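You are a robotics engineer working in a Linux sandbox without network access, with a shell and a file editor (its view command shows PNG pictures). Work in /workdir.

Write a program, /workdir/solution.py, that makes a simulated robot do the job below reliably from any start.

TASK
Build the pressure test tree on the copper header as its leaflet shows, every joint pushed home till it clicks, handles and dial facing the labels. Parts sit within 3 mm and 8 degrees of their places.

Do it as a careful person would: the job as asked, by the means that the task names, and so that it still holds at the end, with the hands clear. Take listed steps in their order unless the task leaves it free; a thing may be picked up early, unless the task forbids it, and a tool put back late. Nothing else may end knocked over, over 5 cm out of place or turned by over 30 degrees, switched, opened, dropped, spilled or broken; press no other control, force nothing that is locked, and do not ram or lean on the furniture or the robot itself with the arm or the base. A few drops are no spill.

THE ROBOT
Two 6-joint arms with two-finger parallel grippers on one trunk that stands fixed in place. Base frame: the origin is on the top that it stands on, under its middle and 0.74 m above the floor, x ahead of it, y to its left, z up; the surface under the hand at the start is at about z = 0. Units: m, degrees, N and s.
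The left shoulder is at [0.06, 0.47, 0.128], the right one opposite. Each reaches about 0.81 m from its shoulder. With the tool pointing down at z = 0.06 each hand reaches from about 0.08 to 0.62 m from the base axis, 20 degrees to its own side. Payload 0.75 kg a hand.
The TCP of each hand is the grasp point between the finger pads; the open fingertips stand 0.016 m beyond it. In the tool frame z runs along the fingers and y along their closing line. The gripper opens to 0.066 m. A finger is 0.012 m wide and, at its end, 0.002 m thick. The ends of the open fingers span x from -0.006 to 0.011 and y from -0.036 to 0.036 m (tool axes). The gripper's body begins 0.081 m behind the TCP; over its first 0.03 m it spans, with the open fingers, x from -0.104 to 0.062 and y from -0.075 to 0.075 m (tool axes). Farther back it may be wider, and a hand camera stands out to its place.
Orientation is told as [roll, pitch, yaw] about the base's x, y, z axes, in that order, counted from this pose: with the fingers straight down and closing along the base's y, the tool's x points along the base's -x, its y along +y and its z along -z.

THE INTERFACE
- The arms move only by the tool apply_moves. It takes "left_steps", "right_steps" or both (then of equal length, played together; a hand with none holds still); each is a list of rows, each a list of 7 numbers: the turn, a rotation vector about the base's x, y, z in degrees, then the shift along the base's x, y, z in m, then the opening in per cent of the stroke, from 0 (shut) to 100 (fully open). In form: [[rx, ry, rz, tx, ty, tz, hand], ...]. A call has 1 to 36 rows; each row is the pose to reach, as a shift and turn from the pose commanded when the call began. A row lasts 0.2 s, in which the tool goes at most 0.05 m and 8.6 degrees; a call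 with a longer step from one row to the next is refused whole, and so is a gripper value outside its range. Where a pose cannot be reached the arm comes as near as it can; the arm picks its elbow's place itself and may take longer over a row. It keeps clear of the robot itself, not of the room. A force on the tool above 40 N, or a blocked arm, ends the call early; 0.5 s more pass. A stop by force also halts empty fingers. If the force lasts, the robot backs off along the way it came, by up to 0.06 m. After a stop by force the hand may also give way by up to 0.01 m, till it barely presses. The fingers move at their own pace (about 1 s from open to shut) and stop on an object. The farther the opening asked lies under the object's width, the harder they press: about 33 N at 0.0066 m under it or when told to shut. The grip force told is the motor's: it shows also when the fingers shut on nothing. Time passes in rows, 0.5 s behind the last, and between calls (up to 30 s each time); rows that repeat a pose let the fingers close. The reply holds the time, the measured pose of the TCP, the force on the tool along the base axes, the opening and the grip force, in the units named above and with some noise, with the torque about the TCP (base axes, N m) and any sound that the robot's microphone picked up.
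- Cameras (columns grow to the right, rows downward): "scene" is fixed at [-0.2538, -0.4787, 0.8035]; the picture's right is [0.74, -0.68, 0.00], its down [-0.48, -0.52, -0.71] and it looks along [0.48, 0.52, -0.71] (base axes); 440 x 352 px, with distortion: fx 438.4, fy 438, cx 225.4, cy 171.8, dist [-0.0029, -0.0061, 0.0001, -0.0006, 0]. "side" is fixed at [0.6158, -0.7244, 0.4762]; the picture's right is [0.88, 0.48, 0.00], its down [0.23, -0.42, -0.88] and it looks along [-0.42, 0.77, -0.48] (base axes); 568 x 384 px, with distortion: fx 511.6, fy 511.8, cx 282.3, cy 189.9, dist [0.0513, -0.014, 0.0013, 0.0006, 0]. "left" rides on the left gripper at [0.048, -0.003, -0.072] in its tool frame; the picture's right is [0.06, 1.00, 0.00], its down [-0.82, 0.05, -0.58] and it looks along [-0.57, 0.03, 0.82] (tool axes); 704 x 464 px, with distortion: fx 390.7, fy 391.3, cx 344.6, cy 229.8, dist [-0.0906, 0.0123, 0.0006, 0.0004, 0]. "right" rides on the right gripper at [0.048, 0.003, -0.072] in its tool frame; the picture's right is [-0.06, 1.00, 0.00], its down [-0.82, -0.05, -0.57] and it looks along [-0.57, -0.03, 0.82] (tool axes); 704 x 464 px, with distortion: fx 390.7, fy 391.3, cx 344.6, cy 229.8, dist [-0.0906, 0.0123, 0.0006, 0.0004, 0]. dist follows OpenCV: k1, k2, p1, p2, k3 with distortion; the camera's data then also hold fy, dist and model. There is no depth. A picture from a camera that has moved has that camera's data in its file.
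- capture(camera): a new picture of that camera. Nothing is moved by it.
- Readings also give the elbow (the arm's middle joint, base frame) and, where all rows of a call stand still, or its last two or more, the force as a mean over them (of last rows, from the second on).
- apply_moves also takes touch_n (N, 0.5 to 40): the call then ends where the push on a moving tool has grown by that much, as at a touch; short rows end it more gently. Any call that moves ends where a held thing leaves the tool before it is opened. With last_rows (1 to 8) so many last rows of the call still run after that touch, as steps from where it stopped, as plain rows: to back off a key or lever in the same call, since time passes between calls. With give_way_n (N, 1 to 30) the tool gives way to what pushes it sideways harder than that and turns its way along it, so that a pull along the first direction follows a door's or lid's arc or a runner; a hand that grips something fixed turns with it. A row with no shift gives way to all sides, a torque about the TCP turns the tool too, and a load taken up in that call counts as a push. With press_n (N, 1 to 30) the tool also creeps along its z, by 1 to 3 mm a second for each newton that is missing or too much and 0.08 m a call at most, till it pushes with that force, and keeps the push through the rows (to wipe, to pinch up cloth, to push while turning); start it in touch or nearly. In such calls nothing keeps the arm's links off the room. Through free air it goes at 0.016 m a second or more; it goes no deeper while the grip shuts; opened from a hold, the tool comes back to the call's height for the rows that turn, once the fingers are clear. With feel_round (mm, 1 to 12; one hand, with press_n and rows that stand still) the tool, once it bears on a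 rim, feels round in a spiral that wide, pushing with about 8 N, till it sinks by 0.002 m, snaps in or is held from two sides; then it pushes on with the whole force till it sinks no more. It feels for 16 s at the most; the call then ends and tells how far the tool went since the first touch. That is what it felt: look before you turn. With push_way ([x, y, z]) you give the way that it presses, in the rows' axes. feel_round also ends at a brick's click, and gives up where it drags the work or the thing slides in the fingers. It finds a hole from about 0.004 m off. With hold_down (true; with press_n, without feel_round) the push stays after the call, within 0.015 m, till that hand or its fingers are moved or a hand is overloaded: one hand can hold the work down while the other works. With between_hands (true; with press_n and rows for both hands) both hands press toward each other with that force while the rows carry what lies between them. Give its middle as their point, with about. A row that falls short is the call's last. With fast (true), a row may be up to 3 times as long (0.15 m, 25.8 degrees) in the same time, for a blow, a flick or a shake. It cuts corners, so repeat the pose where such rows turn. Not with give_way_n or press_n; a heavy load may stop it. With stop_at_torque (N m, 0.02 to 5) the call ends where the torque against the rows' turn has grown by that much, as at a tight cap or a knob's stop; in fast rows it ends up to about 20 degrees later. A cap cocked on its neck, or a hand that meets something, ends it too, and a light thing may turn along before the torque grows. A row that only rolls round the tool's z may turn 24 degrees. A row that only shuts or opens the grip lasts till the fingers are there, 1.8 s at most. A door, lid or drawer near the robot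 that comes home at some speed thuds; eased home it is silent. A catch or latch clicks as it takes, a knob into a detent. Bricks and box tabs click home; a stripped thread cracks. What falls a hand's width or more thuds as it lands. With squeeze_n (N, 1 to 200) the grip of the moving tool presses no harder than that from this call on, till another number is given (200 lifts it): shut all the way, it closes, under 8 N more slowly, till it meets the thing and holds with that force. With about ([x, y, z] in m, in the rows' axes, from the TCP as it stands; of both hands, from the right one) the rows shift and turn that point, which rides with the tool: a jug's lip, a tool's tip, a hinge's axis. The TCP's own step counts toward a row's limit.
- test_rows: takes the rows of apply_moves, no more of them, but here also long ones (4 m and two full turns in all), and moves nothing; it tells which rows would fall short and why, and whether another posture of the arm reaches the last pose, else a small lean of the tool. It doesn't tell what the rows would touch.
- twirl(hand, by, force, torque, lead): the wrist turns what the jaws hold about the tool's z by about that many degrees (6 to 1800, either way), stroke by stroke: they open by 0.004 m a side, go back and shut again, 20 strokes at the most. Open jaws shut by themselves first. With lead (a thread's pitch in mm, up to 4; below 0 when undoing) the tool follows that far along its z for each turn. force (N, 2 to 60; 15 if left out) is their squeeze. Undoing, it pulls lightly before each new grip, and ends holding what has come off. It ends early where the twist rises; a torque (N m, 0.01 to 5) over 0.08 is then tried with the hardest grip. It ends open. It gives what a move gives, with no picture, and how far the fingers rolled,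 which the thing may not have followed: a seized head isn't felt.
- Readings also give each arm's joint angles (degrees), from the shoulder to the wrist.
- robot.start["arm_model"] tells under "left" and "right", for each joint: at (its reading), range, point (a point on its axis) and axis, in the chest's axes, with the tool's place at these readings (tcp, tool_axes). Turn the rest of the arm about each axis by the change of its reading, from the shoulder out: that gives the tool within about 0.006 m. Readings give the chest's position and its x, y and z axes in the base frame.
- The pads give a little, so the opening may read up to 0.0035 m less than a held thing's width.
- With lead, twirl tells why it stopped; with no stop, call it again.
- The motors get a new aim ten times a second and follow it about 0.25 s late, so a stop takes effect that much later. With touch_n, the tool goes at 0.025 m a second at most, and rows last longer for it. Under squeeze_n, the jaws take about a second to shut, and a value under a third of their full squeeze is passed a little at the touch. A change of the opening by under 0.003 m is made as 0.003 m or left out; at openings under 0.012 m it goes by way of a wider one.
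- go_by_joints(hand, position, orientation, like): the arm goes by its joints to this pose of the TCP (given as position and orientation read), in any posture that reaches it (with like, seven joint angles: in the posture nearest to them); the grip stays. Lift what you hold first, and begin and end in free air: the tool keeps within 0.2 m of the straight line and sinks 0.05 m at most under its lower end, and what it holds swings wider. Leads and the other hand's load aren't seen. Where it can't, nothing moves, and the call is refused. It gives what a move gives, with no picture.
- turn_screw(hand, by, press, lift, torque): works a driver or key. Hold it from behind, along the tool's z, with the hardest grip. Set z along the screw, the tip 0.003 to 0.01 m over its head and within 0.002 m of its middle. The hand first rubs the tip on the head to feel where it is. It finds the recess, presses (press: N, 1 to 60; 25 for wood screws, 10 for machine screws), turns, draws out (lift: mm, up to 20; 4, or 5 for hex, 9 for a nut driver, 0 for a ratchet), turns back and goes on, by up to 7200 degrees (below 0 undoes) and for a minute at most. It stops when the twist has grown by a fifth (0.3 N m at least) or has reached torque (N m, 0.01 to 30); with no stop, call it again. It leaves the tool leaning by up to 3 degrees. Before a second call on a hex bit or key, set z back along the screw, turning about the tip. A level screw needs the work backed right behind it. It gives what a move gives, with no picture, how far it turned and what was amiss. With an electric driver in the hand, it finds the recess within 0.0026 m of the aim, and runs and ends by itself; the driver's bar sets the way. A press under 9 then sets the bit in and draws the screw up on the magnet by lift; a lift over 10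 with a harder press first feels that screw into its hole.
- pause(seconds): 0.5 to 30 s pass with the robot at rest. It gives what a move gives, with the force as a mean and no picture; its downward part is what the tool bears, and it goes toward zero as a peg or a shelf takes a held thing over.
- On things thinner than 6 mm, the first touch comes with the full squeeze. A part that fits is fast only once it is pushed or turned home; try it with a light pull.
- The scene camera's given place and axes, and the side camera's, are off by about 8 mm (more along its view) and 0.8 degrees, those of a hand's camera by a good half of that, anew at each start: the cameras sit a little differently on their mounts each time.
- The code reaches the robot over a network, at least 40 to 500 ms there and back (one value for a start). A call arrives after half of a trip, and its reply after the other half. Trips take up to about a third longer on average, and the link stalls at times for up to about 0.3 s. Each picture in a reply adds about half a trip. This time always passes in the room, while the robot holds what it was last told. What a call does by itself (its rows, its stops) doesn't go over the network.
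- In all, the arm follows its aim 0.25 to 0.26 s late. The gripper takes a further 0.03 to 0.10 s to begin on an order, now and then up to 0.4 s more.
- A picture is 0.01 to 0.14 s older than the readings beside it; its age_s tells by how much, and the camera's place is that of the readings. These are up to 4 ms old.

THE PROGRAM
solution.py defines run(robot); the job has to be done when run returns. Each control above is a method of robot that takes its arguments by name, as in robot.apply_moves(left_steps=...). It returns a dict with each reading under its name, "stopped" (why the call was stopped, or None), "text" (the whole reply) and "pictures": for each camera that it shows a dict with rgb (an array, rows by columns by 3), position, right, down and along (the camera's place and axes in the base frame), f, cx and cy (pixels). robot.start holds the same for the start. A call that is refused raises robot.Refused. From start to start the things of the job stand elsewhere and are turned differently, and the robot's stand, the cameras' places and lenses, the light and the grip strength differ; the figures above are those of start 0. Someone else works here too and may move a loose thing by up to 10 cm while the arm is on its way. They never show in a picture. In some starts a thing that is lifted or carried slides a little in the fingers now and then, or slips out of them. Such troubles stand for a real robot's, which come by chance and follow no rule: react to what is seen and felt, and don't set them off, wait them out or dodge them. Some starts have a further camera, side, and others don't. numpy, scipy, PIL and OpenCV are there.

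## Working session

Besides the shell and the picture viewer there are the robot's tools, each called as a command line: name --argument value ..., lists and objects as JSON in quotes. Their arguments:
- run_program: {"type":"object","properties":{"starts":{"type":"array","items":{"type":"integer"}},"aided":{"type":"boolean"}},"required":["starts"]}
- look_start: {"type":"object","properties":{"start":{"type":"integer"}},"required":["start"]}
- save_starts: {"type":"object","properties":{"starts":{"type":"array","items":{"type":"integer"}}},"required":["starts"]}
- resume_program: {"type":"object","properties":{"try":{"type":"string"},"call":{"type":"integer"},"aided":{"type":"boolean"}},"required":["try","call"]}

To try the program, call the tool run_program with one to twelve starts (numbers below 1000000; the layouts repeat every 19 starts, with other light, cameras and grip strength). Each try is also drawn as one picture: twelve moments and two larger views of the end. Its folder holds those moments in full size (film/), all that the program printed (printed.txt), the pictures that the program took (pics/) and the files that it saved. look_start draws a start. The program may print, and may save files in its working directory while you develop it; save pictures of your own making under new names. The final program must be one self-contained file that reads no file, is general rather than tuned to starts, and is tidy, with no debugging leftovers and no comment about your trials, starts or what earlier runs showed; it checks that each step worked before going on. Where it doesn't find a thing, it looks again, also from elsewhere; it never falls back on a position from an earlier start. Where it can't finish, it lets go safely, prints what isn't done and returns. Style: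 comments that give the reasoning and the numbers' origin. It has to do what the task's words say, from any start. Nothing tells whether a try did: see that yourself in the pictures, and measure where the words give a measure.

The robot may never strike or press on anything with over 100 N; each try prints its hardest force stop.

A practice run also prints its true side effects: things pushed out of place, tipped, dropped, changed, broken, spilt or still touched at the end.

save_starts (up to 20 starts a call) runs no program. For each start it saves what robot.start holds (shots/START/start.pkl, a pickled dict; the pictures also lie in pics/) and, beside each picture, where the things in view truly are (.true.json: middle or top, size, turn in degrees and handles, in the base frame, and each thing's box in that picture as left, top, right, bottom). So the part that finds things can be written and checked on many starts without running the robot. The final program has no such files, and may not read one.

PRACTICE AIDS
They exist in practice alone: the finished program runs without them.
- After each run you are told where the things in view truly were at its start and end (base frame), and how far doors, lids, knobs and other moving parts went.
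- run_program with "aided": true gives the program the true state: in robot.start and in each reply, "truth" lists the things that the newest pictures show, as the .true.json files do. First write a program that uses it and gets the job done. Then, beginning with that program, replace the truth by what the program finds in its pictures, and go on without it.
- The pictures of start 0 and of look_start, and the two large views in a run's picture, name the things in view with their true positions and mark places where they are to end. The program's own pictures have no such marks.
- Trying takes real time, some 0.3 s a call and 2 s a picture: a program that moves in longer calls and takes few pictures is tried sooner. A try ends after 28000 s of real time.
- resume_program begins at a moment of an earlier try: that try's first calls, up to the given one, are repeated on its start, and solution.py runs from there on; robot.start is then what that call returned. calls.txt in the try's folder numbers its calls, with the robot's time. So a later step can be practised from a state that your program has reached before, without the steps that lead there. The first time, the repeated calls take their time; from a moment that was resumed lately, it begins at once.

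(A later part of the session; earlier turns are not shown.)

```bash
cd /workdir; ls; ls dev dev/src; cat dev/build.sh; cat dev/final.py; wc -l dev/src/*.py; cat dev/src/10_base.py dev/src/20_shapes.py dev/src/25_parts.py
```

```text
dev
pics
runs
shots
solution.py
start0
tmp
dev:
__pycache__
build.sh
cal.py
clean.py
det.py
devrun.py
final.py
gfit.py
kfit.py
kin.py
models.py
mot.py
ortho.py
rec.py
sfm.py
src
tree.py
vis.py
wrapper.py

dev/src:
10_base.py
20_shapes.py
25_parts.py
30_vision.py
40_arm.py
50_calibrate.py
60_search.py
65_plan.py
70_job.py
80_work.py
#!/bin/sh
cd /workdir/dev && cat src/*.py > tree.py && python -m py_compile tree.py
import sys
out=[l for l in open('/workdir/dev/tree.py') if not l.lstrip().startswith('note(') and not l.rstrip().endswith('# DEV')]
s=''.join(out);compile(s,'x','exec');open(sys.argv[1] if len(sys.argv)>1 else '/workdir/dev/clean.py','w').write(s)
   126 dev/src/10_base.py
   230 dev/src/20_shapes.py
    99 dev/src/25_parts.py
   237 dev/src/30_vision.py
   288 dev/src/40_arm.py
    82 dev/src/50_calibrate.py
   188 dev/src/60_search.py
   205 dev/src/65_plan.py
   195 dev/src/70_job.py
   476 dev/src/80_work.py
  2126 total
"""Builds the pressure test tree on the copper header, in the order of its leaflet.

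The arms read their own pose some degrees wrong, so the program first calibrates them on the header with the hand
cameras. It finds things by fitting the outlines of measured models to the pictures. Each part is then picked up,
measured in the hand, set loosely into its socket, turned to face the labels, and pushed home from above.

Poses are 4 x 4 matrices, in metres and radians; most functions also take whole stacks of them.
"""
from functools import cached_property, lru_cache
from itertools import product
from operator import itemgetter

import cv2
import numpy as np
from scipy.optimize import least_squares
from scipy.spatial import ConvexHull
from scipy.spatial.transform import Rotation

MM = 1e-3
DEG = np.pi / 180
X, Y, Z = 0, 1, 2
UP = np.array([0, 0, 1.0])
inv, norm, first = np.linalg.inv, np.linalg.norm, itemgetter(0)


# ------------------------------------------------------------------------------------------------------------ poses

def shift(x=0.0, y=0.0, z=0.0):
    offset = np.stack(np.broadcast_arrays(x, y, z), -1)
    pose = np.tile(np.eye(4), offset.shape[:-1] + (1, 1))
    pose[..., :3, 3] = offset
    return pose


def turn(axis, angle):
    i, j = (axis + 1) % 3, (axis + 2) % 3
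    pose = np.tile(np.eye(4), np.shape(angle) + (1, 1))
    pose[..., i, i] = pose[..., j, j] = np.cos(angle)
    pose[..., j, i] = np.sin(angle)
    pose[..., i, j] = -np.sin(angle)
    return pose


def carry(pose, points):
    """The points (n x 3) of a frame, in the frame's parent."""
    return np.asarray(points) @ np.swapaxes(pose[..., :3, :3], -1, -2) + pose[..., None, :3, 3]


def rotvec(matrix):
    return Rotation.from_matrix(matrix[..., :3, :3].reshape(-1, 3, 3)).as_rotvec().reshape(matrix.shape[:-2] + (3,))


def nudge(pose, twist):
    """The pose moved by a small turn and shift (six numbers) in its own axes."""
    step = shift(*twist[3:])
    step[:3, :3] = Rotation.from_rotvec(twist[:3]).as_matrix()
    return pose @ step


def gap(a, b):
    """The twist that nudges a to b."""
    step = inv(a) @ b
    return np.concatenate([rotvec(step), step[..., :3, 3]], -1)


def travel(a, b):
    """The turn and shift from a to b in the base's axes, which is how rows are told."""
    return np.concatenate([rotvec(b @ inv(a)), b[..., :3, 3] - a[..., :3, 3]], -1)


def wrap(angle):
    return (angle + np.pi) % (2 * np.pi) - np.pi


def grid(*axes):
    """All combinations of the values, as one flat array for each axis."""
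    return [a.ravel() for a in np.meshgrid(*axes, indexing="ij")]


def around(step):
    return np.arange(-180, 180, step) * DEG


FINGERS_DOWN = np.diag([-1.0, 1.0, -1.0, 1.0])      # the tool at orientation [0, 0, 0]


def pointing(heading, lean, flip=0):
    """A tool that leans from straight down toward the heading; flipped, its camera is on the upper side."""
    return turn(Z, heading) @ turn(Y, -np.asarray(lean)) @ FINGERS_DOWN @ turn(Z, np.pi * np.asarray(flip))


# ------------------------------------------------------------------------------------------------------- kinematics

# Link lengths and joint ranges are those of arm_model. Its third joint is fixed and left out here, and the left
# arm counts three joints the other way round.
HANDS = ("left", "right")
SHOULDER = {"left": shift(0.06, 0.47, 0.128), "right": shift(0.06, -0.47, 0.128)}
SENSE = {"left": np.array([-1, 1, 1, -1, 1, -1]), "right": np.ones(6)}
UPPER_ARM, CRANK, FOREARM, HAND = np.hypot(0.05955, 0.3), np.arctan2(0.05955, 0.3), 0.3, 0.1997
# The elbow and the wrist are also kept from being straight, where small moves of the tool swing the joints widely.
# At 33 degrees the elbow has 11 mm of reach to spare, about as much as the command lies off the tool.
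JOINT_RANGE = np.array([[-175, -104, 33, -175, 12, -175], [175, 70, 178, 175, 126, 175]]) * DEG


def forward(hand, joints):
    """The tool's pose and the elbow's place."""
    q = np.moveaxis(joints * SENSE[hand], -1, 0)
    elbow = SHOULDER[hand] @ turn(Z, q[0]) @ turn(Y, q[1] + CRANK) @ shift(z=UPPER_ARM)
    wrist = elbow @ turn(Y, q[2] - CRANK) @ shift(z=FOREARM)
    return wrist @ turn(Z, q[3]) @ turn(Y, q[4]) @ turn(Z, q[5]) @ shift(z=HAND), elbow[..., :3, 3]


def backward(hand, tool):
    """The joints for a tool pose, elbow up. Out of reach, the elbow comes out straight and so out of range."""
    wrist = tool[..., :3, 3] - HAND * tool[..., :3, Z] - SHOULDER[hand][:3, 3]
    x, y, z = np.moveaxis(wrist, -1, 0)
    bend = np.arccos(np.clip((x * x + y * y + z * z - UPPER_ARM ** 2 - FOREARM ** 2)
                             / (2 * UPPER_ARM * FOREARM), -1, 1))
    waist = np.arctan2(y, x)
    lean = np.arctan2(np.hypot(x, y), z) - np.arctan2(FOREARM * np.sin(bend), UPPER_ARM + FOREARM * np.cos(bend))
    rest = turn(Y, -lean - bend) @ turn(Z, -waist) @ tool
    return np.stack([waist, lean - CRANK, bend + CRANK, np.arctan2(rest[..., 1, 2], rest[..., 0, 2]),
                     np.arccos(np.clip(rest[..., 2, 2], -1, 1)),
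                     np.arctan2(rest[..., 2, 1], -rest[..., 2, 0])], -1) * SENSE[hand]


# ----------------------------------------------------------------------------------------------------------- shapes

WOOD, BRASS, COPPER, RED, BLUE, WHITE, GREEN, BLACK, BORE = range(9)
COLLET, STEEL = WOOD, WHITE                         # the cameras cannot tell these apart
ALONG_X, ALONG_Y = turn(Y, np.pi / 2), turn(X, -np.pi / 2)


class Shape:
    """A rigid thing made of turned pieces and convex blocks, given in mm. It serves for outlines and clearances."""

    def __init__(self, step=1.5):
        self.step = step * MM                       # spacing of the points along edges
        self.lathes, self.hulls, self.points, self.tangents = [], [], [], []

    def lathe(self, profile, axis=np.eye(4), at=(0, 0, 0)):
        """profile: rows of radius, height and the material from there to the next row."""
        corners = np.array([row[:2] for row in profile]) * MM
        frame = shift(*np.multiply(at, MM)) @ axis
        self.lathes.append((frame, corners, np.array([row[2] for row in profile[:-1]])))
        for r, z in corners[corners[:, 0] > 0]:
            t = np.linspace(0, 2 * np.pi, int(2 * np.pi * r / self.step), endpoint=False)
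            self.points.append(carry(frame, np.c_[r * np.cos(t), r * np.sin(t), z + 0 * t]))
            self.tangents.append(np.c_[-np.sin(t), np.cos(t), 0 * t] @ frame[:3, :3].T)
        return self

    def hull(self, corners, material):
        corners = np.array(corners) * MM
        hull = ConvexHull(corners)
        self.hulls.append((np.unique(hull.equations.round(7), axis=0), material, corners))
        for i, neighbours in enumerate(hull.neighbors):
            for k, j in enumerate(neighbours):
                if j > i and hull.equations[i, :3] @ hull.equations[j, :3] < 0.9999:
                    points, tangents = self.line(*corners[np.delete(hull.simplices[i], k)])
                    self.points.append(points)
                    self.tangents.append(tangents)
        return self

    def box(self, xs, ys, zs, material):
        return self.hull(list(product(xs, ys, zs)), material)

    def hexagon(self, flats, heights, material):
        r = flats / np.sqrt(3)
        return self.hull([(r * np.sin(a), r * np.cos(a), z) for a in around(60) for z in heights], material)

    def line(self, a, b):
        n = int(norm(b - a) / self.step + 0.3)
        return a + np.outer((np.arange(n) + 0.5) / max(n, 1), b - a), np.tile((b - a) / norm(b - a), (n, 1))

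    @cached_property
    def bounds(self):
        points = np.concatenate(self.points)
        return np.array(list(product(*zip(points.min(0), points.max(0)))))

    @cached_property
    def skin(self):
        """Points of its edges, about 5 mm apart."""
        points = np.concatenate(self.points)
        return points[np.unique(points // (5 * MM), axis=0, return_index=True)[1]]

    def edges(self, eye):
        """Points and tangents of all creases, and of the outlines that the turned pieces show to the eye."""
        points, tangents = list(self.points), list(self.tangents)
        for frame, corners, _ in self.lathes:
            x, y, z = (eye - frame[:3, 3]) @ frame[:3, :3]
            for (r0, z0), (r1, z1) in zip(corners[:-1], corners[1:]):
                if abs(z1 - z0) < 0.7 * self.step:
                    continue
                cosine = (r0 + (r1 - r0) * (z - z0) / (z1 - z0)) / (np.hypot(x, y) + 1e-9)
                for t in np.arctan2(y, x) + np.array([-1, 1]) * np.arccos(cosine) if abs(cosine) < 1 else ():
                    c, s = np.cos(t), np.sin(t)
                    line = self.line(*carry(frame, [[r0 * c, r0 * s, z0], [r1 * c, r1 * s, z1]]))
                    points.append(line[0])
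                    tangents.append(line[1])
        return np.concatenate(points), np.concatenate(tangents)

    def cast(self, eye, rays):
        """How far each unit ray from the eye goes before it meets the shape, and the material there."""
        depth, material = np.full(len(rays), np.inf), np.full(len(rays), WOOD)

        def passing(middle, radius):
            along = rays @ (middle - eye)
            return np.flatnonzero((norm(middle - eye) ** 2 - along ** 2 < radius ** 2) & (along > -radius))

        def meet(i, t, found):
            nearer = t < depth[i]
            depth[i[nearer]], material[i[nearer]] = t[nearer], np.broadcast_to(found, t.shape)[nearer]

        with np.errstate(all="ignore"):
            for frame, corners, materials in self.lathes:
                low, high = corners[:, 1].min(), corners[:, 1].max()
                i = passing(frame[:3] @ [0, 0, (low + high) / 2, 1], np.hypot(corners[:, 0].max(), (high - low) / 2))
                if not len(i):
                    continue
                e, d = (eye - frame[:3, 3]) @ frame[:3, :3], rays[i] @ frame[:3, :3]
                dd, de, ee, dz = (d[:, :2] ** 2).sum(1)[:, None], (d[:, :2] @ e[:2])[:, None], e[:2] @ e[:2], d[:, 2:]
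                (r0, z0), (r1, z1) = corners[:-1].T, corners[1:].T
                slope = (r1 - r0) / (z1 - z0)
                radius = r0 + slope * (e[2] - z0)
                a, b = dd - (slope * dz) ** 2, de - slope * dz * radius
                root = np.sqrt(b * b - a * (ee - radius ** 2))
                t = np.array([-b - root, -b + root]) / a
                cone = np.where(((e[2] + t * dz - z0) * (e[2] + t * dz - z1) <= 0) & (t > 0), t, np.inf).min(0)
                t = (z0 - e[2]) / dz
                rr = dd * t * t + 2 * de * t + ee
                ring = np.where(((rr - r0 ** 2) * (rr - r1 ** 2) <= 0) & (t > 0), t, np.inf)
                t = np.where(z0 == z1, ring, cone)
                meet(i, t.min(1), materials[t.argmin(1)])
            for planes, found, corners in self.hulls:
                i = passing(corners.mean(0), norm(corners - corners.mean(0), axis=1).max())
                slope = rays[i] @ planes[:, :3].T
                t = -(planes[:, :3] @ eye + planes[:, 3]) / slope
                enter, leave = np.where(slope < 0, t, -np.inf).max(1), np.where(slope > 0, t, np.inf).min(1)
                meet(i, np.where((enter <= leave) & (enter > 0), enter, np.inf), found)
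        return depth, material

    def distance(self, points):
        """A lower bound on each point's distance from the shape; negative inside it."""
        least = np.full(len(points), np.inf)
        for frame, corners, _ in self.lathes:
            x, y, z = ((points - frame[:3, 3]) @ frame[:3, :3]).T
            side = np.hypot(x, y) - corners[:, 0].max()
            end = np.maximum(z - corners[:, 1].max(), corners[:, 1].min() - z)
            least = np.minimum(least, np.where((side > 0) & (end > 0), np.hypot(side, end), np.maximum(side, end)))
        for planes, _, _ in self.hulls:
            least = np.minimum(least, (planes[:, :3] @ points.T + planes[:, 3:]).max(0))
        return least


# All sizes below were measured by fitting these outlines to close pictures from the calibrated hand cameras.

SOCKET_SPACING, SOCKET_TOP = 85.0, 68.2
SOCKET_SIDE = {RED: 1, BLUE: 0, WHITE: -1}          # HOT, COLD and RETURN along the header's y
LABEL_MIDDLE = (-48.0, 19.3)                        # x and z


def socket(top, way=1):
    """The profile of a push-fit socket from the bottom of its bore out, over the chamfered collet, to the brass."""
    return [(r, top - way * depth, material) for r, depth, material in (
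        (0, 22, BORE), (8.35, 22, BORE), (8.35, 3.5, COLLET), (8.35, 1.5, COLLET), (9.85, 0, COLLET), (12.1, 0, COLLET),
        (12.1, 3.6, BRASS), (13.5, 3.6, BRASS))]


def header_shape():
    """Its origin lies on the bench under the middle socket, and the labels are on its -x side."""
    shape = Shape(2.5).box((-66, 43), (-133, 133), (0, 19.1), WOOD)
    for colour, side in SOCKET_SIDE.items():
        y = side * SOCKET_SPACING
        shape.box((-56.55, -39.45), (y - 26, y + 26), (18, LABEL_MIDDLE[1]), colour)
        shape.lathe(socket(SOCKET_TOP) + [(13.5, 41.8, BRASS), (12.9, 31.8)], at=(0, y, 0))
        shape.lathe([(11, -19.1, BRASS), (12.9, -19.1, BRASS), (12.9, 19.1, BRASS), (11, 19.1)], ALONG_Y, (0, y, 31.8))
    for s in (-1, 1):
        shape.lathe([(11, 19.1 * s, COPPER), (11, 37 * s, STEEL), (12.1, 37 * s, STEEL), (12.1, 47.8 * s, STEEL),
                     (11, 47.8 * s, COPPER), (11, 65.9 * s)], ALONG_Y, (0, 0, 31.8))
        shape.lathe([(11, 104.1 * s, COPPER), (11, 115.5 * s, COPPER), (12.3, 115.5 * s, COPPER),
                     (12.3, 130.1 * s, COPPER), (0, 130.1 * s)], ALONG_Y, (0, 0, 31.8))
    return shape


def strip_shape():
    shape = Shape(5).box((-100, 100), (-30, 30), (0, 11.7), WOOD)
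    for x in (-70, 0, 70):
        shape.lathe([(7, 11.7, WOOD), (7, 28, WOOD), (0, 28)], at=(x, 0, 0))
    return shape


HEADER, PEG_STRIP = header_shape(), strip_shape()
PIPE_BLOCK = Shape(5).box((-100, 100), (-55, 55), (0, 19), WOOD)
BLOCK_HOLES = shift(*grid([-70 * MM, 0, 70 * MM], [32.7 * MM, -32.7 * MM]))
LEAFLET_WIDTH, LEAFLET_TOP = 420, (179, 265)        # an easel: its face leans back from the origin to this x and z
LEAFLET = Shape(15).hull([(x, s * LEAFLET_WIDTH / 2, z) for x, z in ((0, 0), LEAFLET_TOP, (193, 0)) for s in (-1, 1)],
                         WHITE)
TRUNK = Shape(10).lathe([(45, 0, BLACK), (45, 60, BLACK), (0, 60)]).lathe([(20, 60, BLACK), (20, 800)])
for at in (60, 470, 0), (60, -470, 0):              # the arms' feet
    TRUNK.lathe([(105, 0, BLACK), (105, 12, BLACK), (0, 12)], at=at).lathe([(62, 12, BLACK), (62, 85, BLACK), (0, 85)], at=at)


# A part's z runs up its axis from its lower end, and its handle or dial faces -x, as on the finished tree.

def pipe_shape(colour):
    """A dark ring marks how deep its lower end goes in. In the hand, that ring is often all that shows a slide."""
    return Shape().lathe([(6, 0, colour), (7.95, 0, colour), (7.95, 21.2, BORE), (7.95, 22.8, colour), (7.95, 72, colour),
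                          (6, 72, colour), (6, 0)])


def valve_shape(colour):
    shape = Shape().lathe([(15.1, 28.2, BRASS), (15.1, 41.8)]).lathe([(4.9, -14, BRASS), (4.9, -20.4)], ALONG_X,
                                                                     (0, 0, 35))
    for s in (-1, 1):
        shape.lathe([(15.1, 35 + 6.8 * s, BRASS), (13.5, 35 + 13.7 * s)])
        shape.lathe(socket(35 + 35 * s, s) + [(13.5, 35 + 13.7 * s)])
    bevelled = np.array([3.75, 20.8, 6.8]) - 1.4 * (1 - np.eye(3))
    return shape.hull([(-24.15, 0, 35) + corner * signs for corner in bevelled for signs in product((-1, 1), repeat=3)],
                      colour)


def spigot(material):
    return Shape().lathe([(0, 0, material), (7, 0, material), (7.95, 1, material), (7.95, 30.2)])


def arrestor_shape():
    return spigot(COPPER).lathe([(7.95, 30.2, COPPER), (13.05, 39, COPPER), (13.05, 51.5, BLACK),
                                 (13.05, 80.3, COPPER), (13.05, 92.5, COPPER), (10, 98, COPPER), (0, 98)])


def gauge_shape():
    """Its chrome bezel mirrors the bench, and so looks like wood."""
    return spigot(BRASS).hexagon(17.8, (30.2, 41.5), BRASS).lathe(
        [(0, 11, BLACK), (25.4, 11, BLACK), (25.4, -6.9, WOOD), (25.6, -11.5, WOOD), (23.4, -11.5, WHITE), (0, -11.5)],
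        ALONG_X, (0, 0, 66))


def nipple_shape():
    return spigot(BRASS).hexagon(22.2, (30.2, 45.8), BRASS).lathe(
        [(4, 45.8, BRASS), (4, 58.3, GREEN), (4.85, 58.3, GREEN), (4.85, 69, GREEN), (0, 69)])


@lru_cache(maxsize=None)
def finger_shape(opening_mm):
    """The fingers as their own camera sees them, in the tool's axes. They taper, and their tips meet first."""
    shape = Shape(1)
    for s in (-1, 1):
        inner = opening_mm / 2
        tip = product((-0.9, 9), (s * inner, s * (inner + 1.9)), (16,))
        root = product((-29.4, 24.4), (s * (inner + 7.8), s * (inner + 36)), (-62,))
        shape.hull([*tip, *root], BLACK)
        shape.lathe([(0, s * (inner + 7.8), BLACK), (9.5, s * (inner + 7.8), BLACK), (9.5, s * (inner + 30), BLACK),
                     (0, s * (inner + 30))], ALONG_Y, (19, 0, -50))
    return shape


# ------------------------------------------------------------------------------------------------------------ parts

# Heights over the bench, in mm, at which the joints of a finished stack open: each part goes 21.5 mm deep.
JOINT_DEPTH = 21.5
PIPE_TOP = SOCKET_TOP - JOINT_DEPTH + 72
VALVE_TOP = PIPE_TOP - JOINT_DEPTH + 70


def lying(height, middle, rolls=(0,), rise=0):
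    """Poses on the bench, about the middle of the part; unrolled, its -x side is up."""
    return [shift(z=height * MM) @ turn(Y, (90 - rise) * DEG) @ turn(Z, roll * DEG) @ shift(z=-middle * MM)
            for roll in rolls]


def on_axis(low, high):
    return np.outer(np.linspace(low, high, 8), [0, 0, MM])


def ring(axis, radius, height):
    return (shift(z=height) @ turn(axis, around(45)))[:, :3] @ [0, radius, 0, 1] * MM


class Kind:
    """What parts of one sort share. Lengths are given in mm.

    mouth: the height of the joint that it goes into.   play: how much higher it rests till it has clicked.
    holds: where the fingers can take it: height on its axis, width there, dislike, and perhaps the only headings.
    rests: groups of poses in which it can lie about.   keyed: it must face the labels.
    probes: points in it that show a material (None: its own colour) from any side, or that must not.
    hollow: how deep the shut fingertips sink into its upper end.
    """

    def __init__(self, length, middle, mouth, play, holds, rests, probes, keyed=False, hollow=0):
        self.hollow = hollow * MM
        self.length, self.middle, self.mouth, self.play = length * MM, middle * MM, mouth * MM, play * MM
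        self.holds, self.rests, self.probes, self.keyed = holds, rests, probes, keyed
        self.end_for_end = shift(z=self.length) @ turn(X, np.pi)


STANDING = [np.eye(4)]
FACES, EDGES = np.array([-90, 90]) * DEG, np.array([0, 180]) * DEG
PIPE = Kind(72, 36, SOCKET_TOP, 1.7,
            holds=[(54, 15.9, 0), (42, 15.9, 0.2)],
            rests=[STANDING, lying(8, 36)],
            probes=[(None, on_axis(26, 68), True), (None, ring(Z, 5, 32), True), (None, ring(Z, 5, 62), True),
                    (None, on_axis(80, 90), False), (None, on_axis(-16, -8), False), (None, ring(Z, 17, 32), False),
                    (None, ring(Z, 17, 62), False)])
VALVE = Kind(70, 35, PIPE_TOP, 13, keyed=True, hollow=10,
             holds=[(35, 30.2, 0), (54, 27, 0.1), (60, 27, 0.3), (16, 27, 0.3), (10, 27, 0.5)],
             rests=[STANDING, lying(15, 35, (-72, -50, -25, 0, 25, 50, 72)), lying(27.5, 35, [180], rise=29)],
             probes=[(None, np.linspace((-24, -17, 35), (-24, 17, 35), 8) * MM, True), (BRASS, on_axis(8, 22), True),
                     (BRASS, on_axis(48, 62), True)])
ARRESTOR = Kind(98, 60, VALVE_TOP, 1.2,
                holds=[(52, 26.1, 0), (67, 26.1, 0.1), (82, 26.1, 0.5), (12, 15.9, 2)],
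                rests=[lying(13, 60)],
                probes=[(BLACK, on_axis(55, 77), True), (COPPER, on_axis(4, 46), True), (COPPER, on_axis(85, 94), True)])
GAUGE = Kind(92, 66, VALVE_TOP, 1.2, keyed=True,
             holds=[(66, 51, 0, EDGES), (68, 22, 0, FACES), (34, 19, 0.6, EDGES), (12, 15.9, 2)],
             rests=[lying(11, 66, [180]), lying(11, 66), lying(25, 66, (-90, 90), rise=15)],
             probes=[(BRASS, on_axis(3, 33), True), (BRASS, on_axis(-14, -8), False),
                     ((BLACK, WHITE), ring(X, 18, 66), True)])
NIPPLE = Kind(69, 38, VALVE_TOP, 1.2,
              holds=[(38, 24, 0), (12, 15.9, 2), (63, 9.7, 2)],
              rests=[lying(11, 38, rise=6)],
              probes=[(GREEN, on_axis(60, 67), True), (BRASS, on_axis(3, 28), True), (BRASS, on_axis(32, 54), True)])


class Part:
    def __init__(self, name, kind, shape, stack):
        self.name, self.kind, self.shape, self.stack = name, kind, shape, stack
        self.pose = None                            # None while it is not known where it is
        self.last_pose, self.about_there = None, False
        self.missed = []                            # tool poses in which taking or pressing it has failed
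        self.seated = self.home = False
        self.pushes = self.bumps = self.dead_ends = 0
        self.either_end = kind is VALVE             # its ends look alike, yet only one clicks onto a pipe
        self.probes = [(np.ravel(stack if materials is None else materials), *rest) for materials, *rest in kind.probes]

    def lose(self, fallen=False):
        """Its pose is in doubt till it is seen again."""
        self.last_pose, self.about_there, self.pose, self.seated = self.pose, not fallen, None, False

    def middle(self, pose=None):
        return (self.pose if pose is None else pose)[..., :3, :] @ [0, 0, self.kind.middle, 1]

    def alike(self, a, b):
        near = norm(self.middle(a) - self.middle(b), axis=-1) < 12 * MM
        return near & (abs(a[..., :3, Z] @ b[:3, Z]) > 0.85) & ((a[..., :3, X] @ b[:3, X] > 0.7) | (not self.kind.keyed))


def parts_in_order():
    """The leaflet's steps: pipes, valves of the same colours, arrestor on HOT, gauge on COLD, nipple on RETURN."""
    colours = {"red": RED, "blue": BLUE, "white": WHITE}
    return [*(Part(f"{name} pipe", PIPE, pipe_shape(colour), colour) for name, colour in colours.items()),
            *(Part(f"{name} valve", VALVE, valve_shape(colour), colour) for name, colour in colours.items()),
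            Part("arrestor", ARRESTOR, arrestor_shape(), RED), Part("gauge", GAUGE, gauge_shape(), BLUE),
            Part("nipple", NIPPLE, nipple_shape(), WHITE)]
```

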